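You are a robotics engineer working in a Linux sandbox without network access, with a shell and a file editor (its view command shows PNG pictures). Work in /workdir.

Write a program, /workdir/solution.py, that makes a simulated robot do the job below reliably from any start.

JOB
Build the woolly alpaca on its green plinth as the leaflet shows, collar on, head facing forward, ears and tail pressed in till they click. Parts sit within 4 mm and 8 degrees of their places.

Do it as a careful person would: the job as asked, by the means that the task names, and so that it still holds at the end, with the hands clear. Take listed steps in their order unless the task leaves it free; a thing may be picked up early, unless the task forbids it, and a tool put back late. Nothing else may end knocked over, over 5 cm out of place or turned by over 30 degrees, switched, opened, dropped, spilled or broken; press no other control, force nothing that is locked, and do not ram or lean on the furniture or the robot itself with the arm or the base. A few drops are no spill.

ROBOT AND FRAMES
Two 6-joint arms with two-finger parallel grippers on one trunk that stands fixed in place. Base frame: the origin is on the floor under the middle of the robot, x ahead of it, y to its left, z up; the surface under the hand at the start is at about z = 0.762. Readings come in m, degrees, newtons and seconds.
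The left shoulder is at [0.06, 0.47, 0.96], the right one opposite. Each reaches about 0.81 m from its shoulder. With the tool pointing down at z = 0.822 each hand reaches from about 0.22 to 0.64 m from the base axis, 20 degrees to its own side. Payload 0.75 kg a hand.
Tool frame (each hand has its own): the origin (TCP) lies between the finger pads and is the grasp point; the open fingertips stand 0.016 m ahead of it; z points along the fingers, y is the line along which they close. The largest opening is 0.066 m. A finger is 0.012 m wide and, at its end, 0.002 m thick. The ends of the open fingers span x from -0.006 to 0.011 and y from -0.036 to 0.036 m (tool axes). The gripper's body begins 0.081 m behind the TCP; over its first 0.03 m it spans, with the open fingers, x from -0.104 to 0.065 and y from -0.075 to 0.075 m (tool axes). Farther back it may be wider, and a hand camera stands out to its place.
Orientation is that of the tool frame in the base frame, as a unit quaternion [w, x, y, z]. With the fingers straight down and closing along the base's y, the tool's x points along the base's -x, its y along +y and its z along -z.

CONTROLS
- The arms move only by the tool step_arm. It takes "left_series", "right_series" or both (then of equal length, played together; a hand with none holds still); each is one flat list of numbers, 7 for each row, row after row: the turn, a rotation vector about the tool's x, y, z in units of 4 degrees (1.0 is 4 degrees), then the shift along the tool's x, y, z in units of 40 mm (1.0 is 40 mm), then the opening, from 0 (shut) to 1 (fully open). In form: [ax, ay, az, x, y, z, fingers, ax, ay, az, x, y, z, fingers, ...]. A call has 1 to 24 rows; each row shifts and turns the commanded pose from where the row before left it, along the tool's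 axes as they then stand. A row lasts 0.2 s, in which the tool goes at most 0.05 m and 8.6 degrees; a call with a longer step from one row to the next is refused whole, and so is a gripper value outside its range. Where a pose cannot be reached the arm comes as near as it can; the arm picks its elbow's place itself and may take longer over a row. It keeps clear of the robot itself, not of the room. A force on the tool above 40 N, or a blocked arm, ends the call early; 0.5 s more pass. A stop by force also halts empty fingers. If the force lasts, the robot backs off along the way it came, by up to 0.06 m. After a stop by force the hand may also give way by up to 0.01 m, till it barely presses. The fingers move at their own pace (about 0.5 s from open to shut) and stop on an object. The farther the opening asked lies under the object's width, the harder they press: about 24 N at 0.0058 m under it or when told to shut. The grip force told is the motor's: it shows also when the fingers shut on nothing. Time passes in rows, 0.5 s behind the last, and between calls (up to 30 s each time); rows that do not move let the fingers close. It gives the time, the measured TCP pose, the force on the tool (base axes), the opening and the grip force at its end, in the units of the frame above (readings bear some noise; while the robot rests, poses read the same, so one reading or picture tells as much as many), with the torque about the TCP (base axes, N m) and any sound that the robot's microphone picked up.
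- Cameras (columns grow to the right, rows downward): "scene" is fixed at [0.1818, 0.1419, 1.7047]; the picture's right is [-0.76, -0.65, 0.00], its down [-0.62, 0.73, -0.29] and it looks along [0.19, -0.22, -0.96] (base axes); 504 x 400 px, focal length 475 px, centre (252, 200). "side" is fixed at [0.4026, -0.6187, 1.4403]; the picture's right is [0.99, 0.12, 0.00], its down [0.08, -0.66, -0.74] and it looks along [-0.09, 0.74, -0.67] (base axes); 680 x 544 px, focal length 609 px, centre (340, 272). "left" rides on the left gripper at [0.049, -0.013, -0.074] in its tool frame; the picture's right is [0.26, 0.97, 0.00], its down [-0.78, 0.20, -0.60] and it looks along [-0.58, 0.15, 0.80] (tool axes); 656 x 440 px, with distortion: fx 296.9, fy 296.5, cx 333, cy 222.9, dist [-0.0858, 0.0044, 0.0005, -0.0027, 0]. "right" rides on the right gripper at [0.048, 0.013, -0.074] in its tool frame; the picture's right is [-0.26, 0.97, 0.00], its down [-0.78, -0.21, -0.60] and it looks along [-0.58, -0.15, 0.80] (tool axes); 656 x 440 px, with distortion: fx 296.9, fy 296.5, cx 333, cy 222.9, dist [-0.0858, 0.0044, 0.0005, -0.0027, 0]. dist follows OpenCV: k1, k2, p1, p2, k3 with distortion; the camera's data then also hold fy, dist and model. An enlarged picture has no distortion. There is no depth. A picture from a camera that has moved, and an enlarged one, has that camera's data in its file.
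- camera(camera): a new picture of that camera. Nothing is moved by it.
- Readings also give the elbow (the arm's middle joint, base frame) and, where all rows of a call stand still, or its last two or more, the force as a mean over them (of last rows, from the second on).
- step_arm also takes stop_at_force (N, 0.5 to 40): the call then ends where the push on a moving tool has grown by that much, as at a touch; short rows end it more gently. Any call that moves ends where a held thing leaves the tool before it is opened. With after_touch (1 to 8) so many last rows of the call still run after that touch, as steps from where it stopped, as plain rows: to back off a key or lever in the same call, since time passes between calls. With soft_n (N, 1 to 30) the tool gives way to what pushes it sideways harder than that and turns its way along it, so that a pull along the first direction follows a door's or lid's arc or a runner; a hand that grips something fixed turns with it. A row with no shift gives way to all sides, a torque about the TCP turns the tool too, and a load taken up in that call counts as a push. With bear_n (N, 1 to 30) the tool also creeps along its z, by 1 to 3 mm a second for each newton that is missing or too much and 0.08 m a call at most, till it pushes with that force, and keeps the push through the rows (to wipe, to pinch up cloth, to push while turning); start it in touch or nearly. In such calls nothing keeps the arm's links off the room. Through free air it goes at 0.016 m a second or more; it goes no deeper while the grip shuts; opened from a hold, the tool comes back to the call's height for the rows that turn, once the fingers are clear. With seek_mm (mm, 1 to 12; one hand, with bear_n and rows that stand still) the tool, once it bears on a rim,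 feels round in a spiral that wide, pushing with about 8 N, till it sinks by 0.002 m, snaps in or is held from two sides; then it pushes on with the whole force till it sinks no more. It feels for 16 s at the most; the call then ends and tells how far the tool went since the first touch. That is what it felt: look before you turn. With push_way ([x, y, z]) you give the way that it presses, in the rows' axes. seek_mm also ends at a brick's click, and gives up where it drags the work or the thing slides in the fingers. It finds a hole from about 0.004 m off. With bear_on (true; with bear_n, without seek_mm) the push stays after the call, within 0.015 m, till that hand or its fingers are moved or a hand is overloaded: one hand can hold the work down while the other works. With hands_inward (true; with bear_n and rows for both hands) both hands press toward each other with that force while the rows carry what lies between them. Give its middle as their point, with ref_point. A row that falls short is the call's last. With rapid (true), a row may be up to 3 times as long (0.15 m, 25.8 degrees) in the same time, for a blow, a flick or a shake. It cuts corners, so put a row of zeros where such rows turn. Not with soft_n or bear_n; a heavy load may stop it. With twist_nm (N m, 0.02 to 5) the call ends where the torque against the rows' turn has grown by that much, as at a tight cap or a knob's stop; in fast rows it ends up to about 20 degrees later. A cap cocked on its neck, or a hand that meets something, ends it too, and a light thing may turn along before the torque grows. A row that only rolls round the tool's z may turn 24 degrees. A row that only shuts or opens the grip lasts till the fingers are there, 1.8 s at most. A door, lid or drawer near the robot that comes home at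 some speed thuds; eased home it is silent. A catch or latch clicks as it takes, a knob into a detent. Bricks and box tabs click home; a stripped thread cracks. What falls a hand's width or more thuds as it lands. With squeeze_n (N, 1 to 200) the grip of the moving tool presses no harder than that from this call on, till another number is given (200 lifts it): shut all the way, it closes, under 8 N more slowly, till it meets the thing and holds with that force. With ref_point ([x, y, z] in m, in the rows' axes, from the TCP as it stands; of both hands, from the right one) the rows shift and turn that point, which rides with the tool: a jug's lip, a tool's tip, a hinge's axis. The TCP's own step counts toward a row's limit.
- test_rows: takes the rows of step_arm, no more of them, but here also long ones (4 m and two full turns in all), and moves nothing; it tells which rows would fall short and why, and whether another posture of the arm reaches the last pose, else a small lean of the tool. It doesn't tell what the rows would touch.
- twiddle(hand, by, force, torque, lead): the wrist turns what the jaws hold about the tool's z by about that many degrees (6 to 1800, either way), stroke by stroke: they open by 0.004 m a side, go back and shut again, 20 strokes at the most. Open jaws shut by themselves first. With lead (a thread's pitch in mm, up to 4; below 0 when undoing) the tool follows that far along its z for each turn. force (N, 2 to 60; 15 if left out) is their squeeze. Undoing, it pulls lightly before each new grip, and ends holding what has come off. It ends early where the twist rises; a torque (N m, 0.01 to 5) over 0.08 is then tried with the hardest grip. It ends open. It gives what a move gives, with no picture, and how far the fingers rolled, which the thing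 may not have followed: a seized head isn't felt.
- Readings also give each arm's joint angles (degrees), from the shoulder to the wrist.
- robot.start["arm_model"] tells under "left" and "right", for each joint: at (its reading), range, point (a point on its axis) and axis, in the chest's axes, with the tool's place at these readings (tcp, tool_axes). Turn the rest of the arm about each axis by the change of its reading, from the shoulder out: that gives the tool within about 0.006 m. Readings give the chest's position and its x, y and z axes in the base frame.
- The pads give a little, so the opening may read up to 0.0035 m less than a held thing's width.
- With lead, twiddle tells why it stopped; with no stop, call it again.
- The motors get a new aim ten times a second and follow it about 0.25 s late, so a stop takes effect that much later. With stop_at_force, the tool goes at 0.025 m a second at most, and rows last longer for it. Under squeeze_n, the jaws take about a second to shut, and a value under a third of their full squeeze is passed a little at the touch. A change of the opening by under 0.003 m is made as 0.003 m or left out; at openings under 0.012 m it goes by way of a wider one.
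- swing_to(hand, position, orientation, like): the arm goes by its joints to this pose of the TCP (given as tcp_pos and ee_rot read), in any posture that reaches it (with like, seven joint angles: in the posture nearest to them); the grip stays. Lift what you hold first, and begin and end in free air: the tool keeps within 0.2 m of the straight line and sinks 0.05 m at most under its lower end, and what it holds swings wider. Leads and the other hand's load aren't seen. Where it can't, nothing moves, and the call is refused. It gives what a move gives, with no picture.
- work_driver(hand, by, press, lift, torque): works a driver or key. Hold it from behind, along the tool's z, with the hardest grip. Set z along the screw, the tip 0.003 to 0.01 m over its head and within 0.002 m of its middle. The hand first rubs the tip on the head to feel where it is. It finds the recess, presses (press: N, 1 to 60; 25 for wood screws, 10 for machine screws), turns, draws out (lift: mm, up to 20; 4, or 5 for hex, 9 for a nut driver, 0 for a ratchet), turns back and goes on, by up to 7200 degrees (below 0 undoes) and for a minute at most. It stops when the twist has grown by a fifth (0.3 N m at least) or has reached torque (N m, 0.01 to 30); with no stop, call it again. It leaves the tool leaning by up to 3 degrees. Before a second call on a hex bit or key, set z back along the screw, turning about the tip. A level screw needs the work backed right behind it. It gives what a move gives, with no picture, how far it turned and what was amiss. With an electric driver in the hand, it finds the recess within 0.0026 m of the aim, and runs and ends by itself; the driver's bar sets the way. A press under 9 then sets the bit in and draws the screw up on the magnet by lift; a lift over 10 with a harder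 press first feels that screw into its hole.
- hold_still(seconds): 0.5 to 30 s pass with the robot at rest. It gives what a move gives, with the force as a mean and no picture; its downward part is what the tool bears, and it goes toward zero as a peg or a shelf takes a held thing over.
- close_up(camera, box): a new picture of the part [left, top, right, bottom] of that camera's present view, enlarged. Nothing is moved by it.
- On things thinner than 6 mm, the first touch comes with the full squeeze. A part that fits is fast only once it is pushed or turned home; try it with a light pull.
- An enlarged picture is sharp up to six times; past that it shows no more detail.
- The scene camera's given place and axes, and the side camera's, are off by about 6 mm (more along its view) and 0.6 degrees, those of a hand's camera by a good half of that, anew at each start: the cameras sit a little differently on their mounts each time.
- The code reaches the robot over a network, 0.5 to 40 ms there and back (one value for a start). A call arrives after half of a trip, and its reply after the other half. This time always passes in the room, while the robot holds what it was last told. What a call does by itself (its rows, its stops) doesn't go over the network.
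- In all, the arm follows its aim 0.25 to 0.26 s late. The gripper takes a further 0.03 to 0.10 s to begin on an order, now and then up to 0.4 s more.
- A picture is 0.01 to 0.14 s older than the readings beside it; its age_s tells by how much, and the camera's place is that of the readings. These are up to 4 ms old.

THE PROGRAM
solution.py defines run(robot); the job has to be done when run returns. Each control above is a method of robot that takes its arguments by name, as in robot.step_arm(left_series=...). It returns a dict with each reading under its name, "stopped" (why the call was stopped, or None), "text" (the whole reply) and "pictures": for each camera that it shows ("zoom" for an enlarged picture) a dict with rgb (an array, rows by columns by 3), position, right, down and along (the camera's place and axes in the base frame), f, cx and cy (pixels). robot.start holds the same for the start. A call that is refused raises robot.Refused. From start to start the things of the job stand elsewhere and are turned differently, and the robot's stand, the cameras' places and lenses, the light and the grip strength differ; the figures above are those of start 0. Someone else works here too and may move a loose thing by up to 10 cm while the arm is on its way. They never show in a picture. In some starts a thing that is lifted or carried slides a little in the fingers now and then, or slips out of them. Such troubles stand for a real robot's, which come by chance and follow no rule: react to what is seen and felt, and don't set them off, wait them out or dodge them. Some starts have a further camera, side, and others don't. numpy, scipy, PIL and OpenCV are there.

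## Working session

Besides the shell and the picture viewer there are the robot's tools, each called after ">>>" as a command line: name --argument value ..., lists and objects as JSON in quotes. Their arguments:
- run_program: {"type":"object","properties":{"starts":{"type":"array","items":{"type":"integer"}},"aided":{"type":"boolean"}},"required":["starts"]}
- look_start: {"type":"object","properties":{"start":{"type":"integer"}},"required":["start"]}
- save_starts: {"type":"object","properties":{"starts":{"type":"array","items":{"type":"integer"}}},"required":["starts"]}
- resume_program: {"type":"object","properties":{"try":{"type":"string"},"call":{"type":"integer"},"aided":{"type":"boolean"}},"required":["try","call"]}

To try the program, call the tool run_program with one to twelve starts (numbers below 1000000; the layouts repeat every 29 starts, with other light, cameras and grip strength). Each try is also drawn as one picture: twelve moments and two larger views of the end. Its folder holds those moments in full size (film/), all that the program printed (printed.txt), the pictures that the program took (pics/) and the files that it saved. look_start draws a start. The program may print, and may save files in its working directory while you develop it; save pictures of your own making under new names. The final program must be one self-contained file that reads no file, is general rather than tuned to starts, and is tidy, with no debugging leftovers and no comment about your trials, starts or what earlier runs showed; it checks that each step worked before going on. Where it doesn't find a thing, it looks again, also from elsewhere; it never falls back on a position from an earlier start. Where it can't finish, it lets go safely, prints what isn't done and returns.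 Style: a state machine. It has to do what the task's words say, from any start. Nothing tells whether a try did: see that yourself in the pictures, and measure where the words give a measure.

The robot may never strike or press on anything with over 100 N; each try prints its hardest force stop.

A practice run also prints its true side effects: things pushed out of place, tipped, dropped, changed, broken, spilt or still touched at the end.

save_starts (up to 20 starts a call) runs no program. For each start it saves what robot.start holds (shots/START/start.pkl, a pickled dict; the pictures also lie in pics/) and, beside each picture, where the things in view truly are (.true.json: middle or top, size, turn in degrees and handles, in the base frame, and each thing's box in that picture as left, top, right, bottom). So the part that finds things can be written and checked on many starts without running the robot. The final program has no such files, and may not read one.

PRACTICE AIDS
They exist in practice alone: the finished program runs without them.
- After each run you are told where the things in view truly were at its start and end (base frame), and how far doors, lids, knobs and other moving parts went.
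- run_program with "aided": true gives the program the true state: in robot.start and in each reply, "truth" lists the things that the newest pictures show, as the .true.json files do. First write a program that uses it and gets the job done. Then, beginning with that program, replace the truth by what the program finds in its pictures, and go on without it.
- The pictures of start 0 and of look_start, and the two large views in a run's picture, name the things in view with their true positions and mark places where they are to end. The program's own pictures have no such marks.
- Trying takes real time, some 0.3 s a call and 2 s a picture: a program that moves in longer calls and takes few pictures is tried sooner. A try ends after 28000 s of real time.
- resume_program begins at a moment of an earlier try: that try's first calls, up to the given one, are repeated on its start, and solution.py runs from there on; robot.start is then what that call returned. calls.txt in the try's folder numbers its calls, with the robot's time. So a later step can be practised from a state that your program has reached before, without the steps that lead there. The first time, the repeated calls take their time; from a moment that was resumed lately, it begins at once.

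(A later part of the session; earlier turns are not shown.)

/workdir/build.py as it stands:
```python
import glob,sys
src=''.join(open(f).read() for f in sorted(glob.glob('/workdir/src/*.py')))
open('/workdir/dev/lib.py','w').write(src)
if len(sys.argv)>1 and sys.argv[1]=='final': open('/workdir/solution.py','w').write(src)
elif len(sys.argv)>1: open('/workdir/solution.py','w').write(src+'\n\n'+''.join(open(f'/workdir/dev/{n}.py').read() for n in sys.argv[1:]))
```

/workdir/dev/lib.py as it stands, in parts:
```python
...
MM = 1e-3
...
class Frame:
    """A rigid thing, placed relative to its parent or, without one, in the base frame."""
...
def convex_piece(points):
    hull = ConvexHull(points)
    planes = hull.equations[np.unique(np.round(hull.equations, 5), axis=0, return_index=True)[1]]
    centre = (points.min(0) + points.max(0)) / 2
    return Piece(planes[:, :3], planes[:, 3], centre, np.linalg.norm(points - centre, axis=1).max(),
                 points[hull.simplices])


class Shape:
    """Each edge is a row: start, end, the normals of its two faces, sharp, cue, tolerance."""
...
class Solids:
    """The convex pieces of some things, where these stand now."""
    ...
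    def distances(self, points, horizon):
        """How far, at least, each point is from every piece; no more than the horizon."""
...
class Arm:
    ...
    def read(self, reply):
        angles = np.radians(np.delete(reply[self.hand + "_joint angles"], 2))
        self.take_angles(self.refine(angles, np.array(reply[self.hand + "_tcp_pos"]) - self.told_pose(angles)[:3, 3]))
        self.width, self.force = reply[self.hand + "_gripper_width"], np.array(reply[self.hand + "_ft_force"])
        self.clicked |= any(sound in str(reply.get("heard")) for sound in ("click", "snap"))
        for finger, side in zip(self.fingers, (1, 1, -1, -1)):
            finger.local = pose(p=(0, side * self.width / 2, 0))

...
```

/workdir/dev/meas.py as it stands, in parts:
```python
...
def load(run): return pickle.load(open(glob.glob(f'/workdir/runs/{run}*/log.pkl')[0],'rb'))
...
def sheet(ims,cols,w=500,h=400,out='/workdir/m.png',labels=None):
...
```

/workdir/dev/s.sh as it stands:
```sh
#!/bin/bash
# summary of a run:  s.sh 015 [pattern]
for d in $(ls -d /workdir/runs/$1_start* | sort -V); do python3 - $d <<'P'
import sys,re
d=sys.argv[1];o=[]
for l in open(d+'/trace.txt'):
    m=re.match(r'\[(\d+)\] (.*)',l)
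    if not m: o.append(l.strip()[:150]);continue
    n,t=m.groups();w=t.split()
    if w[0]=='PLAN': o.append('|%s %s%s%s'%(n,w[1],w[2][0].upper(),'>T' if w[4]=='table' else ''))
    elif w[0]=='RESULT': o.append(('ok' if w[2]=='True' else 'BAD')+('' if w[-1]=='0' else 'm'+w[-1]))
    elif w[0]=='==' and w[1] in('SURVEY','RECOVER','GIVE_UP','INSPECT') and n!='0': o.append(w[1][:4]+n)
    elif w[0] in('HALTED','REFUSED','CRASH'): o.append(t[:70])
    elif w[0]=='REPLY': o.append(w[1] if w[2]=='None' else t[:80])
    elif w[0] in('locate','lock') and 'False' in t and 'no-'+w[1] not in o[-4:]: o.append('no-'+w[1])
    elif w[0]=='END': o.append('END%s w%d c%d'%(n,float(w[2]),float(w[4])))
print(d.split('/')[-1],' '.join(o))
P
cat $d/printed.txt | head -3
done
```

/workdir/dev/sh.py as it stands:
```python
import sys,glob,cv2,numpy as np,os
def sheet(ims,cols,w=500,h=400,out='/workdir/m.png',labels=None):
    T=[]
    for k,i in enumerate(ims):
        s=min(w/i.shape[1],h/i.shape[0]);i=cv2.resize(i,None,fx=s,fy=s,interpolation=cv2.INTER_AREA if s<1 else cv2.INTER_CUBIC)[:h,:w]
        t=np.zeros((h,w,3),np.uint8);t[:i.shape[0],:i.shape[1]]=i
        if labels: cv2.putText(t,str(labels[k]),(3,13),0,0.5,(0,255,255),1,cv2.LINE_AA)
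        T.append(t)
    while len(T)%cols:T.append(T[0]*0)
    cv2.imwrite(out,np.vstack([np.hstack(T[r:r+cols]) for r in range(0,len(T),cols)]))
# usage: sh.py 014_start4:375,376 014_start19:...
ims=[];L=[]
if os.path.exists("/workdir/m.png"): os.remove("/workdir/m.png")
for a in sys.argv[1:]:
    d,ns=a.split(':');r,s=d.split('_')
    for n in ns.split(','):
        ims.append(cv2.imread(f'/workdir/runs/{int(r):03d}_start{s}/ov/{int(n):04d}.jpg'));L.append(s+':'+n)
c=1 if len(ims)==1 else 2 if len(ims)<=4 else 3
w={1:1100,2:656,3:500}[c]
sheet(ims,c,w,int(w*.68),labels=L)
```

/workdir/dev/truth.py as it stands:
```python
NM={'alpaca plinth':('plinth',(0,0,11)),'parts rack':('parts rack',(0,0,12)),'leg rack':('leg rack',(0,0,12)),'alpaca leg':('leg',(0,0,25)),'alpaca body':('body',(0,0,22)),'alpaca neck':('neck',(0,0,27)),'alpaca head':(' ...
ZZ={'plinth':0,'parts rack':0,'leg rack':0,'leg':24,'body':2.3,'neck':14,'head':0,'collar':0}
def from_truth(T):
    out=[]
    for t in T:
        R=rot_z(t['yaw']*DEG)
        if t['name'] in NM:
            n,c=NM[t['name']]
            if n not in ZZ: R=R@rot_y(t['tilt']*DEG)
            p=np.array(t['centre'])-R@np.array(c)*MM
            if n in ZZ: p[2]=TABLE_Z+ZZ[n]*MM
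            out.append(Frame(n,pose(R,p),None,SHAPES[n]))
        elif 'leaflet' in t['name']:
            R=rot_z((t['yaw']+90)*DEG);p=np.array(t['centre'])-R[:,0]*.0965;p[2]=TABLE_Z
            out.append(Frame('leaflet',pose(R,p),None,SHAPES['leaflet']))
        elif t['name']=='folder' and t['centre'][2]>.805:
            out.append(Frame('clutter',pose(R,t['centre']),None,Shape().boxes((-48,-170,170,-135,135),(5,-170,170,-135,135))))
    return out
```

```bash
cd /workdir && bash dev/s.sh 020
```

```text
020_start24 |38 legL ok |85 legL ok |138 legL ok |185 legL ok |232 bodyL ok |276 tailR snap ok |320 neckL ok |363 collarR ok |426 headL ok |472 earL snap ok |523 earL HALTED something is in the way RECO566 SURV570 |584 earL snap ok INSP610 END616 w1065 c119
020_start25 |39 legL ok |79 legL ok |121 legL ok |161 legL ok |204 bodyL REPLY None stopped in row 5 (left hand): the held thing left the tool; the comma HALTED stopped in row 5 (left hand): the held thing left the tool; the RECO220 SURV225 HALTED out of reach RECO227 SURV227 no-body |239 bodyL SURV261 |273 bodyL SURV275 |287 bodyL ok |322 tailR>T |359 tailR snap ok |402 neckR ok |442 collarR ok |482 headR ok |521 earR snap ok |571 earR snap ok INSP620 END626 w1399 c272
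020_start27 |42 legL ok |78 legR ok |122 legL ok |168 legL ok |216 bodyL ok |255 tailR snap ok |298 neckR ok |345 collarL ok |391 headL ok |433 earL snap ok |478 earR RECO484 SURV487 |503 earR>T SURV505 no-ear |522 earL SURV524 |540 earL REPLY None stopped in row 3 (left hand): the force on the tool passed its limit  HALTED stopped in row 3 (left hand): the force on the tool passed its  RECO542 SURV546 |562 earL REPLY None stopped in row 3 (left hand): the force on the tool passed its limit  HALTED stopped in row 3 (left hand): the force on the tool passed its  RECO564 SURV567 |583 earL REPLY None stopped in row 2 (left hand): the force on the tool passed its limit  HALTED stopped in row 2 (left hand): the force on the tool passed its  RECO585 SURV589 |605 earL REPLY None stopped in row 3 (left hand): the force on the tool passed its limit  HALTED stopped in row 3 (left hand): the force on the tool passed its  RECO607 SURV610 |626 earL |630 earL SURV633 |648 earL REPLY None stopped in row 3 (left hand): the force on the tool passed its limit  HALTED stopped in row 3 (left hand): the force on the tool passed its  RECO650 SURV653 |669 earL REPLY None stopped in row 3 (left hand): the force on the tool passed its limit  HALTED stopped in row 3 (left hand): the force on the tool passed its  RECO671 SURV674 |690 earL REPLY None stopped in row 3 (left hand): the force on the tool passed its limit  HALTED stopped in row 3 (left hand): the force on the tool passed its  RECO692 SURV695 |711 earL REPLY None stopped in row 3 (left hand): the force on the tool passed its limit  HALTED stopped in row 3 (left hand): the force on the tool passed its  RECO713 SURV716 |732 earL REPLY None stopped in row 3 (left hand): the force on the tool passed its limit  HALTED stopped in row 3 (left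 hand): the force on the tool passed its  RECO734 SURV737 GIVE753 END753 w1315 c181
Not done: ear
020_start28 |42 legL ok |91 legL ok |139 legL ok |179 legL ok |223 bodyL SURV225 |241 bodyL ok |279 tailR snap okm1 |337 neckR ok |379 collarR ok |420 headR |452 headL ok |494 earR>T |536 earR snap ok |587 earR snap ok INSP636 END642 w1385 c228
020_start35 |43 legR ok |86 legL ok |137 legL ok |183 legL ok |232 bodyR ok |275 tailL snap ok |326 neckL ok |366 collarR ok |410 headR ok |446 earR snap ok |494 earR>T RECO503 SURV506 |523 earR snap ok INSP574 END580 w1290 c237
020_start36 |41 legL ok |86 legL ok |128 legL ok |174 legL ok |223 bodyL ok |265 tailR snap okm1 |316 neckR ok |366 collarR ok |417 headL ok |453 earR snap ok |506 earR snap ok INSP555 END563 w1153 c167
020_start41 |39 legR ok |75 legR ok |119 legL ok |160 legL ok |202 bodyR ok |239 tailR snap ok |282 neckR ok |323 collarR ok |372 headR SURV374 |391 headL>T |421 headR ok |460 earR |464 earL HALTED something is in the way RECO507 SURV511 |528 earR snap ok |555 earR snap ok INSP608 END614 w1247 c187
020_start43 no-ear |45 legL ok |84 legL ok |143 legL ok |194 legL ok |243 bodyL ok |284 tailL snap ok |331 neckL ok |376 collarL ok |424 headR>T |457 headL ok |498 earR snap ok |554 earL>T |558 earL>T SURV561 no-ear |576 earL>T |601 earL snap ok INSP658 END664 w1347 c202
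```

View /workdir/runs/020_start27/film.png

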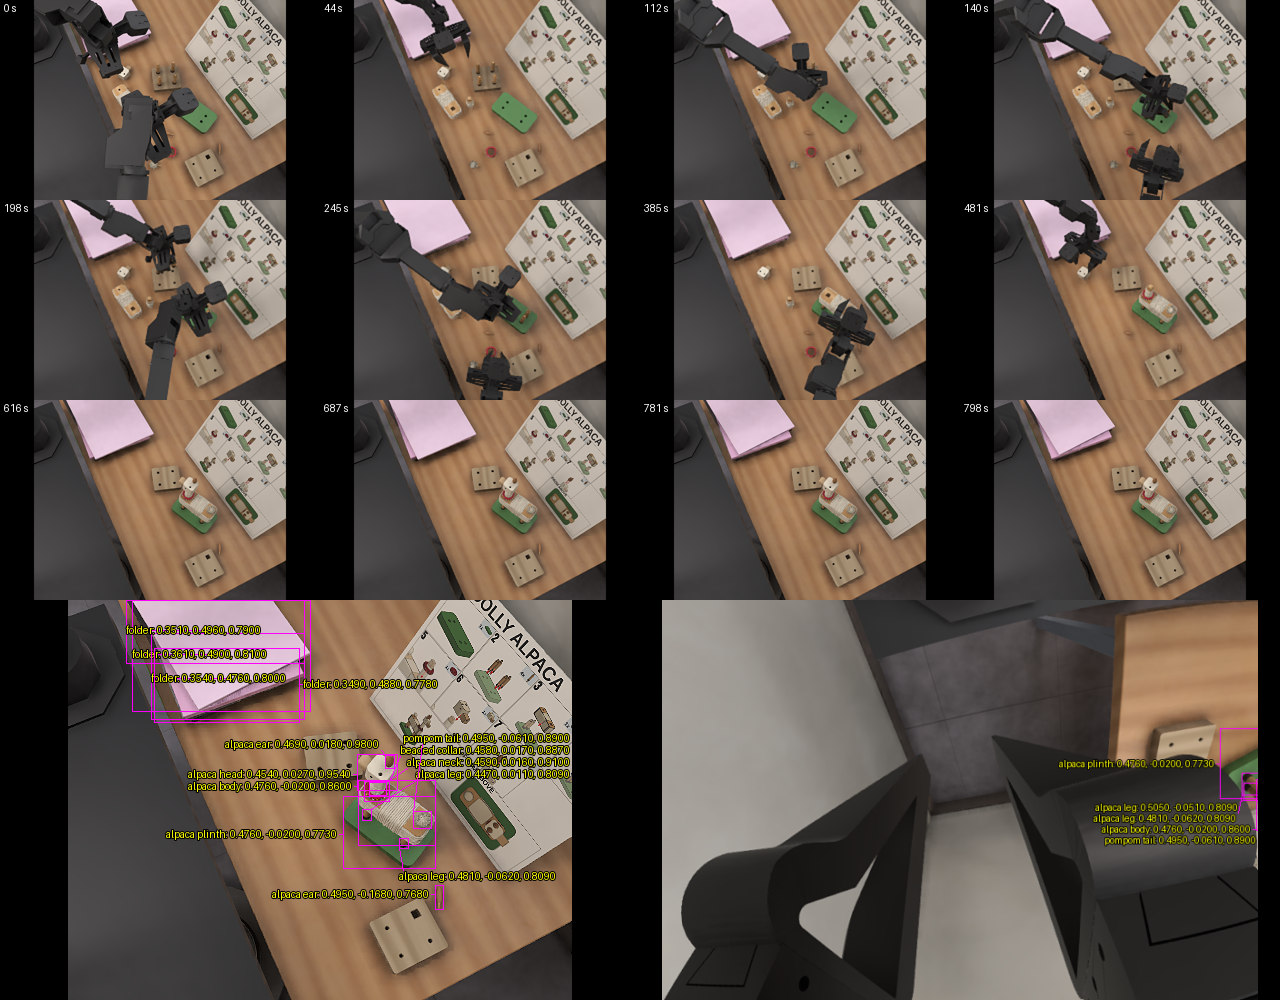

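```bash
cd /workdir && awk -F'[][]' '$2>=476 && $2<=565' runs/020_start27/trace.txt | cut -c1-190; awk -F'[][]' '$2<=16' runs/020_start27/trace.txt | cut -c1-190; python3 dev/sh.py 20_27:481,483,505,521,524,542
```

```text
[476] == CHECK
[478] study [477, 478] *ear=0.95 [-0.5 -0.   0.   0.  -0.  -0.2] [-0.5 -0.   0.4  0.1  0.3 -0.2] 0.1s
[478] RESULT ear True [0.1 0.  0.3] 0.24 click True misses 0
[478] == CHOOSE
[478] PLAN ear right to ear [-5. 10. 32.] tilt 68 open 21 w 12 0.2s
[478] == REACH
[479] travel right [ 29.  36.  87.  23.  43. -57.] err [ 0.1  0.  -0.5 -0.2  0.2  0.3] 0.0s
[480] study [480] *ear=0.59 [-3.3 -0.3 -0.3 19.   0.1 -4.4] 0.2s
[481]   n None [-4.3 -4.3  0. ] -> [-2.2  2.1  0.1  0.5 -0.2 -0.1] F [ 5.  0. -2.]
[482]   n None [ -2.2   2.1 -12. ] -> [ 1.1  0.2  2.2 -0.1  0.  -0.1] F [0. 0. 1.]
[483]   n None [ 1.1  0.2 -6.4] -> [ 0.3 -0.2  0.2  0.1 -0.2 -0.2] F [-4. -1.  2.]
[483] settle True 3 [ -4.3  -4.3 -20.7] -> [ 0.3 -0.2  0.2  0.1 -0.2 -0.2]
[484] study [484] *ear=0.44 [ 0.1  0.  -0.   0.  -0.  -0. ] 0.3s
[484] == RECOVER
[485]   n 0 [0. 0. 6.] -> [ 0.9 -0.4  0.2 -0.1 -0.2  0. ] F [ 4.  2. -4.]
[486]   n 0 [ 0.9 -0.4  6. ] -> [ 1.4 -0.2  0.8 -0.1 -0.3 -0.2] F [ 1. -0. -3.]
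[487] == SURVEY
[503] study [503] *plinth=0.96 *leg rack=0.87 *parts rack=0.90 *ear=0.58 [-0.1  0.2  0.   0.   0.  -0. ] [  1.9   6.6   1.8 -12.5  -5.1   6.9] 0.5s
[503] == CHOOSE
[503] PLAN ear right to table [389. -87. 768.] tilt -110 open 26 w 12 5.4s
[503] == REACH
[504] travel right [ 23.  42.  80.  39.  58. -80.] err [ 0.1  0.4 -0.8 -0.   0.3  0.4] 0.0s
[505] study [505] *ear=0.28 [ 0.  0.  0.  0. -0. -0.] 0.3s
[505] == SURVEY
[520] study [520] *plinth=0.96 *leg rack=0.87 *parts rack=0.90 [-0.  0.  0.  0. -0.  0.] [-0.1  0.1 -0.  -0.   0.  -0. ] 0.1s
[520] socket ear False
[520] locate ear 3 0.34 False [ 497. -165.  768.] tilt 139
[521] travel right [ 19.  58.  33.  40.  94. -93.] err [-0.1 -0.8  1.7 -0.2 -0.7 -0.5] 0.0s
[522] study [522]  0.1s
[522] socket ear False
[522] locate ear 3 0.78 True [426. 318. 768.] tilt 90
[522] == CHOOSE
[522] PLAN ear left to ear [-5. 10. 32.] tilt 60 open 34 w 12 0.1s
[522] == REACH
[523] travel left [ 36.  19. 124. -48.  33. -71.] err [-1.8 -2.2  0.  -0.7  1.7 -1.5] 0.0s
[524] study [524] *ear=0.15 [ 0.   0.   0.   0.1  0.  -0. ] 0.3s
[524] == SURVEY
[540] study [540] *plinth=0.96 *leg rack=0.87 *parts rack=0.90 [-0.  0.  0.  0. -0.  0.] [-0.  0. -0. -0.  0. -0.] 0.1s
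[540] socket ear False
[540] locate ear 3 0.63 True [374. 332. 768.] tilt 90
[540] == CHOOSE
[540] PLAN ear left to ear [-5. 10. 32.] tilt 82 open 34 w 12 0.2s
[540] == REACH
[542] REPLY None stopped in row 3 (left hand): the force on the tool passed its limit at 49 N (the readings are from after the stop); the commanded pose is now the measured one
[542] HALTED stopped in row 3 (left hand): the force on the tool passed its limit at 49 N (the readings are from after the stop); the commanded pose is now the measured one
[542] == RECOVER
[543]   n 0 [0. 0. 6.] -> [ 3.1 -2.6  2.6 -0.3 -1.1 -1.3] F [-0. -0. -3.]
[544]   n 0 [ 3.1 -2.6  6. ] -> [ 1.1 -1.   0.   0.3 -0.3 -0.3] F [ 0. -0. -2.]
[545]   n 0 [ 1.1 -1.   2.7] -> [ 2.  -1.5  0.5  0.2 -0.5 -0.7] F [ 2. -1. -1.]
[546] == SURVEY
[562] study [562] *plinth=0.96 *leg rack=0.88 *parts rack=0.90 *ear=0.51 [-0.  0. -0. -0.  0. -0.] [ 0.2 -0.1  0.  -0.  -0.  -0.9] 0.5s
[562] == CHOOSE
[562] PLAN ear left to ear [-5. 10. 32.] tilt 82 open 34 w 12 0.2s
[562] == REACH
[564] REPLY None stopped in row 3 (left hand): the force on the tool passed its limit at 46 N (the readings are from after the stop); the commanded pose is now the measured one
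[564] HALTED stopped in row 3 (left hand): the force on the tool passed its limit at 46 N (the readings are from after the stop); the commanded pose is now the measured one
[564] == RECOVER
[565]   n 0 [0. 0. 6.] -> [ 1.6 -0.8 -1.1 -0.1 -0.3 -0.4] F [-0.  0. -3.]
[0] == SURVEY
[16] study [16]  0.0s
[16] locate plinth 1 0.97 True [477. -19. 762.] tilt 0
[16] locate body 1 0.96 True [284. 114. 795.] tilt 0
[16] locate leg rack 1 0.89 True [448. 137. 762.] tilt 0
[16] locate parts rack 1 0.94 True [ 417. -202.  762.] tilt 0
[16] locate head 1 0.94 True [316. 227. 781.] tilt 0
[16] locate leaflet 1 0.99 True [594.  15. 762.] tilt 0
[16] locate collar 1 0.95 True [ 343. -110.  769.] tilt 0
[16] locate neck 1 0.94 True [350.  71. 812.] tilt 0
[16] locate tail 3 0.64 True [ 272. -123.  774.] tilt 68
[16] locate ear 3 0.73 True [362. -48. 768.] tilt 90
[16] locate ear 3 0.73 True [ 498. -170.  771.] tilt 60
[16] study [16] *plinth=0.96 *body=0.95 *leg rack=0.84 *parts rack=0.90 *head=0.91 *collar=0.92 *neck=0.90 *tail=0.71 *ear=0.67 *ear=0.83 [ 0.  -0.  -0.   0.2 -0.1 -0. ] [ 2.4  1.8 -5.4 11.9[ WARN:0@0.014] global loadsave.cpp:275 findDecoder imread_('/workdir/runs/020_start27/ov/0481.jpg'): can't open/read file: check file path/integrity
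[ WARN:0@0.014] global loadsave.cpp:275 findDecoder imread_('/workdir/runs/020_start27/ov/0483.jpg'): can't open/read file: check file path/integrity
[ WARN:0@0.016] global loadsave.cpp:275 findDecoder imread_('/workdir/runs/020_start27/ov/0521.jpg'): can't open/read file: check file path/integrity
[ WARN:0@0.018] global loadsave.cpp:275 findDecoder imread_('/workdir/runs/020_start27/ov/0542.jpg'): can't open/read file: check file path/integrity
Traceback (most recent call last):
  File "/workdir/dev/sh.py", line 20, in <module>
    sheet(ims,c,w,int(w*.68),labels=L)
    ~~~~~^^^^^^^^^^^^^^^^^^^^^^^^^^^^^
  File "/workdir/dev/sh.py", line 5, in sheet
    s=min(w/i.shape[1],h/i.shape[0]);i=cv2.resize(i,None,fx=s,fy=s,interpolation=cv2.INTER_AREA if s<1 else cv2.INTER_CUBIC)[:h,:w]
            ^^^^^^^
AttributeError: 'NoneType' object has no attribute 'shape'
```

```bash
cd /workdir && python3 dev/sh.py 20_27:480,484,505,522,524,540
```

```text
(no output)
```

View /workdir/m.png

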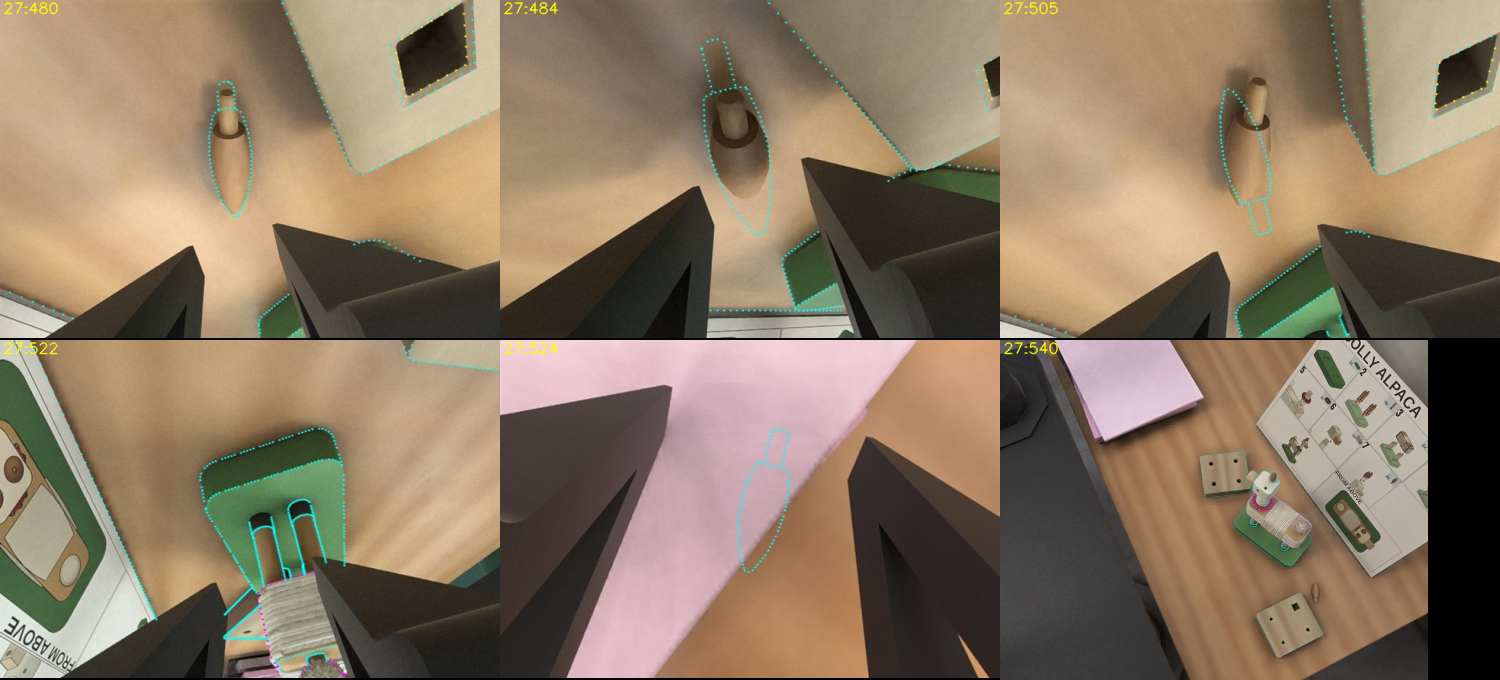

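```bash
cd /workdir && python3 build.py && python3 - <<'E'
exec(open('/workdir/dev/rs.py').read())
import json
for n in range(29):
    T={}
    for f in glob.glob(f'/workdir/shots/{n}/**/*.true.json',recursive=True):
        d=json.load(open(f));d=d if isinstance(d,list) else d.get('things',d)
        for t in d:
            if t['name'] in('alpaca ear','pompom tail'): T[tuple(t['centre'])]=t
    print(n,' '.join('%s z%.0f t%s'%(t['name'][-4:],t['centre'][2]*1000,t.get('tilt')) for t in T.values()))
L=load('020_start27')
for i in (0,16,480,505):
    print([ (t['centre'],t['tilt'],t['yaw']) for t in L[i][2].get('truth',[]) if t['name']=='alpaca ear'])
E
grep -n "def distances" -B22 -A40 src/a_geometry.py | sed -n 1,90p
```

```text
0  ear z768 t90  ear z768 t90 tail z771 t69
1  ear z768 t90  ear z768 t90 tail z771 t69
2  ear z768 t90  ear z768 t90 tail z771 t69
3  ear z768 t90  ear z768 t90 tail z771 t69
4  ear z768 t90  ear z768 t90 tail z771 t69
5  ear z768 t90  ear z768 t90 tail z771 t69
6  ear z768 t90  ear z768 t90 tail z771 t69
7  ear z768 t90  ear z768 t90 tail z776 t109
8  ear z768 t90  ear z768 t90 tail z771 t69
9  ear z768 t90  ear z779 t90 tail z771 t69
10  ear z768 t90  ear z768 t90 tail z771 t69
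11  ear z768 t90  ear z768 t90 tail z771 t69
12  ear z768 t90  ear z768 t90 tail z771 t69
13  ear z768 t90  ear z768 t90 tail z771 t69
14  ear z768 t90  ear z768 t90 tail z771 t69
15  ear z768 t90  ear z768 t90 tail z771 t69
16  ear z768 t90  ear z768 t90 tail z771 t69
17  ear z768 t90  ear z768 t90 tail z790 t16
18  ear z768 t90  ear z768 t90 tail z771 t69
19  ear z768 t90  ear z768 t90 tail z771 t69
20  ear z768 t90  ear z768 t90 tail z771 t69
21  ear z768 t90  ear z768 t90 tail z771 t69
22  ear z768 t90  ear z768 t90 tail z771 t69
23  ear z768 t90  ear z768 t90 tail z771 t69
24  ear z768 t90  ear z768 t90 tail z771 t69
25  ear z768 t90  ear z768 t90 tail z771 t69
26  ear z768 t90  ear z768 t90 tail z771 t69
27  ear z768 t90  ear z768 t90 tail z771 t69
28  ear z768 t90  ear z768 t90 tail z771 t69
[([0.363, -0.046, 0.768], 90, 139.0), ([0.495, -0.168, 0.768], 90, 61.0)]
[([0.363, -0.046, 0.768], 90, 139.0), ([0.495, -0.168, 0.768], 90, 61.0)]
[([0.469, 0.018, 0.98], 0, 131.0), ([0.495, -0.168, 0.768], 90, 61.0)]
[([0.469, 0.018, 0.98], 0, 131.0), ([0.495, -0.168, 0.768], 90, 61.0)]
292-                spheres.append((*apply(T, piece.centre), piece.radius))
293-        spheres = np.reshape(spheres, (-1, 4))
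294-        self.centres, self.radii = spheres[:, :3], spheres[:, 3]
295-
296-    def hide(self, points, eye, margin=-0.35 * MM):
297-        """Which points cannot be seen from the eye; the camera's own housing doesn't count."""
298-        out = np.zeros(len(points), bool)
299-        rays, centres = points - eye, self.centres - eye
300-        lengths = np.linalg.norm(rays, axis=1)[:, None]
301-        along = rays @ centres.T / lengths
302-        nearest = np.clip(along, 0, lengths)
303-        crossed = (centres ** 2).sum(1) + nearest * (nearest - 2 * along) < (self.radii + abs(margin)) ** 2
304-        for k in np.nonzero(crossed.any(0))[0]:
305-            near = np.nonzero(crossed[:, k] & ~out)[0]
306-            normals, offsets = self.planes[k]
307-            rate = rays[near] @ normals
308-            cut = (margin - offsets - eye @ normals) / np.where(np.abs(rate) < 1e-12, 1e-12, rate)
309-            enter = np.maximum(np.where(rate < 0, cut, 0).max(1), 0.02 / lengths[near, 0])
310-            leave = np.where(rate >= 0, cut, 1).min(1, initial=1)
311-            out[near[enter < leave]] = True
312-        return out
313-
314:    def distances(self, points, horizon):
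315-        """How far, at least, each point is from every piece; no more than the horizon."""
316-        out = np.full(len(points), horizon)
317-        gaps = np.maximum(np.maximum(points.min(0) - self.centres, self.centres - points.max(0)), 0)
318-        close = np.nonzero(np.linalg.norm(gaps, axis=1) < self.radii + horizon)[0]
319-        centres = self.centres[close]
320-        within = ((points ** 2).sum(1)[:, None] - 2 * points @ centres.T
321-                  < (self.radii[close] + horizon) ** 2 - (centres ** 2).sum(1))
322-        for k in np.nonzero(within.any(0))[0]:
323-            near = np.nonzero(within[:, k])[0]
324-            normals, offsets = self.planes[close[k]]
325-            out[near] = np.minimum(out[near], (points[near] @ normals + offsets).max(1))
326-        return out
```

```bash
cd /workdir && python3 - <<'E'
exec(open('/workdir/dev/rs.py').read())
seen=set()
for d in sorted(glob.glob('runs/0[12][0-9]_start*'),reverse=True):
    run,st=int(d[5:8]),int(d.split('start')[1])
    if run<15: continue
    fs=sorted(glob.glob(d+'/ov/*.pkl'))
    if len(fs)<4: continue
    a=pickle.load(open(fs[1],'rb'));b=pickle.load(open(fs[-1],'rb'))
    S=[Frame('c',shape=Shape()) for c in a['clutter']]
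    for s,c in zip(S,a['clutter']): s.shape.pieces.append(convex_piece(c.reshape(-1,3)))
    T=[t for t in load('%03d_start%d'%(run,st))[15][2].get('truth',[]) if t['name'] in NM]
    near=[(t['name'],round(Solids([s]).distances(np.array([t['centre']]),0.05)[0]/MM),k) for t in T for k,s in enumerate(S)]
    near=[x for x in near if x[1]<22]
    print(run,st,len(a['clutter']),'->',len(b['clutter']),[ '%.0f'%(cv2.contourArea(cv2.convexHull(np.float32(c.reshape(-1,3)[:,:2])))*1e4) for c in a['clutter'][:-4]],near)
E
```

```text
20 43 6 -> 6 ['33', '330'] []
20 41 5 -> 5 ['579'] []
20 36 5 -> 5 ['455'] []
20 35 6 -> 6 ['534', '21'] []
20 28 5 -> 5 ['332'] []
20 27 5 -> 4 ['594'] []
20 25 6 -> 6 ['27', '803'] []
20 24 5 -> 5 ['609'] []
19 23 5 -> 5 ['328'] []
19 22 6 -> 6 ['598', '167'] []
19 20 6 -> 6 ['160', '55'] []
19 18 5 -> 5 ['707'] []
19 17 5 -> 5 ['80'] []
19 16 5 -> 5 ['431'] []
19 15 5 -> 5 ['371'] []
19 13 5 -> 5 ['460'] []
18 26 5 -> 5 ['559'] []
18 21 5 -> 5 ['561'] []
18 20 6 -> 6 ['160', '55'] []
18 14 5 -> 5 ['46'] []
18 13 5 -> 5 ['460'] []
18 12 5 -> 5 ['628'] []
18 11 5 -> 5 ['783'] []
18 10 5 -> 5 ['649'] []
17 9 5 -> 5 ['186'] []
17 8 5 -> 5 ['495'] []
17 6 6 -> 6 ['31', '979'] []
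17 26 5 -> 5 ['564'] []
17 21 5 -> 5 ['560'] []
17 20 6 -> 6 ['160', '54'] []
17 2 4 -> 4 [] []
17 14 5 -> 5 ['46'] []
16 9 5 -> 5 ['186'] []
16 8 5 -> 5 ['495'] []
16 7 4 -> 4 [] []
16 6 6 -> 6 ['31', '977'] []
16 5 5 -> 5 ['731'] []
16 2 4 -> 4 [] []
16 1 5 -> 5 ['349'] []
16 0 6 -> 6 ['215', '38'] []
15 8 0 -> 0 [] []
15 7 0 -> 0 [] []
15 6 0 -> 0 [] []
15 5 0 -> 0 [] []
15 3 0 -> 0 [] []
15 2 0 -> 0 [] []
15 1 0 -> 0 [] []
15 0 0 -> 0 [] []
```

```bash
cd /workdir && python3 - <<'E'
exec(open('/workdir/dev/meas.py').read())
ims=[];L=[]
for n in range(29):
    f=glob.glob(f'/workdir/shots/{n}/**/*scene.png',recursive=True)[0];ims.append(cv2.imread(f));L.append(n)
sheet(ims,6,252,200,labels=L)
E
```

```text
(no output)
```

View /workdir/m.png

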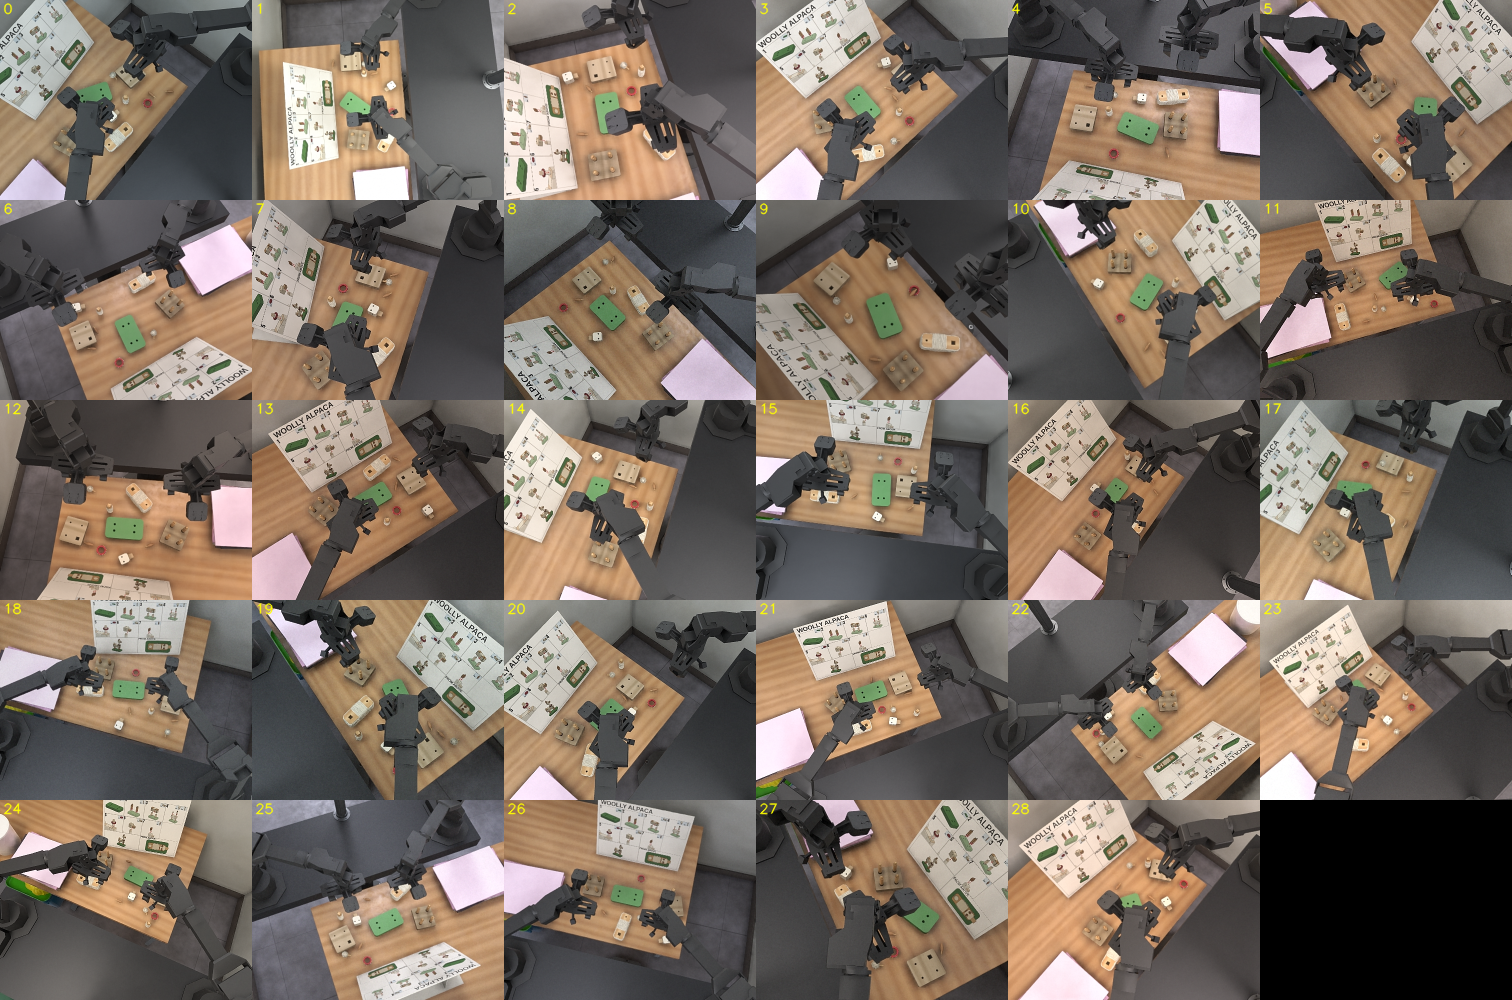

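```bash
cd /workdir && awk -F'[][]' '$2>=548 && $2<=612' runs/020_start24/trace.txt | cut -c1-150 | grep -v "n None"; echo; awk -F'[][]' '$2>=492 && $2<=512' runs/020_start41/trace.txt | cut -c1-150| grep -v "n None"
```

```text
[549] study [548, 549] *ear=0.83 [ 0. -0.  0.  0. -0.  0.] [ 0.1 -0.1  0.1  0.2 -0.1  0. ] 0.0s
[550] settle True 1 [-0.7 -0.1 -2.9] -> [-0.3  0.2 -0.3  0.1  0.1 -0.1]
[550] == INSERT
[551]   n 0.01 [-0.3  0.2 -2.2] -> [ 0.1 -0.3  0.3  0.2  0.  -0.2] F [ 5. -8. -0.] h 10.8
[552]   n 0.01 [ 0.1 -0.3 -2.2] -> [-0.1 -0.6 -1.9  0.1  0.2 -0.2] F [ 0. -1.  2.] h 10.6
[553]   n 0.81 [-0.1 -0.6 -2.2] -> [-0.   0.9  2.3 -0.1  0.1  0.2] F [ 2. -2.  1.] h 6.1
[554]   n 0.01 [-0.   0.9 -2.2] -> [ 0.1 -0.3  0.3 -0.3 -0.  -0.1] F [-2.  2.  1.] h 3.5
[555]   n 0.01 [ 0.1 -0.3 -4. ] -> [-0.6 -0.1 -2.3  0.   0.2 -0.2] F [-0.  0.  2.] h 1.9
[556]   n 0.01 [-0.6 -0.1 -2.9] -> [-1.  -0.4 -2.8  0.1  0.4 -0.2] F [ 2. -4. -1.] h 1.8
[557]   n 0.81 [-1.  -0.4 -2.8] -> [-1.1  0.4 -2.6  0.1  0.3  0.1] F [ 4. -6.  3.] h 1.6
[558]   n 1.61 [-1.1  0.4 -2.6] -> [-0.7  0.4 -2.6  0.2  0.1  0.1] F [ 3. -5.  1.] h 1.6
[558] == PRESS
[559] grip 22.40 22.60
[560]   n 0 [0. 0. 8.] -> [ 0.1  0.1  0.  -0.1 -0.1  0.1] F [ 1. -1. -2.] h 7.3
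[561]   n 0 [0.1 0.1 6.6] -> [-0.3 -0.8  0.3 -0.1  0.2 -0.1] F [ 1. -1. -2.] h 13.6
[562]   n 0 [ 7.2 -1.5  2.3] -> [ 1.2 -0.6  0.4 -0.   0.1 -0.1] F [-5.  6. -0.] h 15.5
[563]   n 0 [ 1.2 -0.6  0.4] -> [-0.6  0.2  0.8  0.1  0.2 -0.2] F [-3.  6. -1.] h 15.2
[563] settle True 2 [ 7.2 -1.5  2.3] -> [-0.6  0.2  0.8  0.1  0.2 -0.2]
[564] grip 0.00 0.00
[565] grip 22.40 21.90
[566]   n 0 [-1.9  1.5 -9.6] -> [-0.3 -0.4 -9.8  0.4  0.6 -0.2] F [ 5. -8.  3.] h 22.7
[566] HALTED something is in the way
[566] == RECOVER
[567] grip 0.00 0.00
[568]   n 0 [0. 0. 6.] -> [-0.  -0.3  1.4  0.1 -0.1 -0.1] F [ 1. -1. -2.]
[569]   n 0 [-0.  -0.3  6. ] -> [-0.2 -0.5 -0.5  0.2 -0.1 -0.3] F [ 1. -1. -2.]
[570] == SURVEY
[584] study [584] *plinth=0.94 *leg rack=0.82 *parts rack=0.85 [ 0.   0.3  0.  -0.  -0.   0. ] [ 0.1  0.4 -0.   0.   0.  -0. ] 0.0s
[584] socket ear True
[584] == CHOOSE
[584] PLAN ear left to ear [-5. 10. 32.] tilt 60 open 34 w 12 0.9s
[584] == REACH
[585] travel left [ 55.  37.  60. -48.  43.  64.] err [ 0.2 -0.2  0.8 -0.7 -0.   0.4] 0.1s
[586] study [586] *ear=0.92 [ 0.  0. -0.  0. -0. -0.] [-0.1 -0.   0.2  0.2 -0.4 -0.1] 0.0s
[588] settle True 2 [  0.7  -0.8 -18.9] -> [ 0.4 -0.3  0.5  0.1 -0.1 -0.1]
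[589] study [589] *ear=0.86 [-0. -0. -0. -0.  0. -0.] [ 0.1  0.  -0.1  0.1  0.2 -0. ] 0.0s
[590] settle True 1 [ 0.8 -0.1 -5.3] -> [ 0.2  0.8  0.6  0.   0.1 -0.1]
[591]   n 0 [ 0.2  0.8 -4. ] -> [ 0.4  0.4 -0.2  0.2  0.1 -0.1] F [ 0. -1.  2.]
[592]   n 0 [ 0.4  0.4 -1.7] -> [-0.   0.1 -1.1 -0.2  0.   0.4] F [-0. -0. -0.]
[592] settle True 2 [ 0.2  0.8 -5.4] -> [-0.   0.1 -1.1 -0.2  0.   0.4]
[592] == TAKE
[593] grip 0.00 10.90
[593] == INSERT
[594]   n 0.01 [-0.   0.  -2.3] -> [ 1.1  1.5 -1.4  0.3  0.3  0.4] F [-4.  6.  1.] h 0.4
[594] == PRESS
[595] grip 22.40 21.90
[596]   n 0 [0. 0. 8.] -> [ 0.1 -0.1 -1.7 -0.1 -0.1  0. ] F [ 1. -1. -2.] h 9.6
[597]   n 0 [ 0.1 -0.1  3.1] -> [ 0.3 -0.6 -0.6 -0.  -0.1 -0.1] F [ 1.  0. -2.] h 13.4
[598]   n 0 [ 2.2 -0.9  1.4] -> [ 0.8 -1.2 -1.  -0.1  0.5 -0.6] F [-3.  6. -0.] h 15.7
[599]   n 0 [ 0.8 -1.2 -1. ] -> [ 0.7 -0.4 -0.9 -0.3  0.5 -0.2] F [ 2. -4.  0.] h 15.6
[599] settle True 2 [ 2.2 -0.9  1.4] -> [ 0.7 -0.4 -0.9 -0.3  0.5 -0.2]
[600] grip 0.00 8.30
[601]   n 6 [ 1.1  1.5 -1. ] -> [ 0.1  0.9 -0.7  0.3  0.1  0.5] F [ 4. -6.  8.] h 0.1
[602]   n 11 [ 0.1  0.9 -1. ] -> [-0.2  0.1 -0.7  0.   0.1  0.1] F [-2.  3. 12.] h -0.2
[603]   n 15 [-0.2  0.1 -1. ] -> [-0.7 -1.  -0.6  0.   0.2 -0.1] F [ 3. -4. 14.] h -0.5
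[604] REPLY snap None
[604]   n 18 [-0.7 -1.  -1. ] -> [ 0.6 -2.1 -0.4  0.4 -0.2 -0.4] F [ 3. -5. 16.] h -1.1
[605]   n 0 [ 0.6 -2.1  0. ] -> [-0.8  1.1 -0.3  0.3 -0.1  0.3] F [0. 2. 4.] h -0.8
[605] == RELEASE
[606] grip 22.40 22.30
[607]   n 0 [0. 0. 7.] -> [ 0.  -0.9 -0.4 -0.   0.2  0. ] F [ 1. -1. -2.]
[608]   n 0 [ 0.  -0.9  6.6] -> [ 0.3  0.3 -3.   0.4  0.1  0.1] F [-5.  8. -2.]
[609] == CHECK
[610] study [610] *ear=0.92 [-0.5  0.2  0.  -0.  -0.  -1.7] [-1.6 -0.   0.4 -0.3 -0.1 -1.7] 0.0s
[610] RESULT ear True [0.  0.  0.4] 0.24 click True misses 0
[610] == CHOOSE
[610] == INSPECT
[611] travel left [ 41.   2. 110.  17.  27. -16.] err [ 0.1 -0.2 -0.  -0.5 -0.   0.3] 0.1s
[612] study [612] *plinth=0.90 [ 0.3 -0.5  0.  -0.1 -0.   1.3] 0.2s

[492] settle True 5 [ 1.2 -0.5 -3.6] -> [ 0.1 -0.5 -0.7  0.  -0.4 -0. ]
[492] == INSERT
[493]   n 0.01 [ 0.1 -0.5 -2.2] -> [-0.8 -0.2 -0.5  0.1 -0.2 -0.1] F [0. 1. 1.] h 12.0
[494]   n 0.01 [-0.8 -0.2 -2.2] -> [-1.  -0.3  0.2  0.3 -0.1 -0.2] F [  6. -10.   1.] h 9.6
[495]   n 0.01 [-1.  -0.3 -2.2] -> [ 0.  -0.1  1.9 -0.1 -0.1  0.3] F [-2.  3. -0.] h 5.5
[496]   n 0.01 [ 0.  -0.1 -2.2] -> [-0.2 -0.  -0.7 -0.1  0.1  0.3] F [1. 0. 2.] h 4.0
[497]   n 0.01 [-0.2 -0.  -4. ] -> [-0.7  0.5 -1.9  0.   0.2  0.3] F [ 1. -1.  2.] h 2.0
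[498]   n 0.01 [-0.7  0.5 -3. ] -> [-0.3  0.7 -2.9  0.3  0.1  0.4] F [ 4. -8.  0.] h 1.9
[499]   n 0.81 [-0.3  0.7 -2.9] -> [-0.4  0.4 -2.7  0.3 -0.1  0.3] F [ 2. -2.  6.] h 1.7
[500]   n 1.61 [-0.4  0.4 -2.7] -> [-0.8  0.4 -2.6  0.4 -0.   0.3] F [ 2. -3.  7.] h 1.6
[500] == PRESS
[501] grip 22.40 21.90
[502]   n 0 [0. 0. 8.] -> [ 0.2 -0.8 -0.3  0.1  0.  -0. ] F [ 1. -4. -1.] h 4.1
[503]   n 0 [ 0.2 -0.8  7.8] -> [ 0.  -0.9  0.  -0.1  0.1 -0.1] F [-5.  8. -1.] h 11.8
[504]   n 0 [ 2.1 -4.1  2. ] -> [-0.5 -0.4 -0.5  0.   0.3 -0.1] F [-4.  7. -1.] h 14.2
[504] settle True 1 [ 2.1 -4.1  2. ] -> [-0.5 -0.4 -0.5  0.   0.3 -0.1]
[505] grip 0.00 0.00
[506] grip 22.40 22.10
[507]   n 0 [-0.8  1.3 -9.1] -> [-2.3  1.2 -8.6  0.8  1.1  0.1] F [ 0. -0.  8.] h 19.3
[507] HALTED something is in the way
[507] == RECOVER
[508] grip 0.00 0.00
[509]   n 0 [0. 0. 6.] -> [ 1.3  0.2  0.2 -0.1  0.   0.1] F [-0. -1. -2.]
[510]   n 0 [1.3 0.2 6. ] -> [-0.2 -0.1 -0.4  0.  -0.  -0.3] F [-4.  8. -1.]
[511] == SURVEY
```

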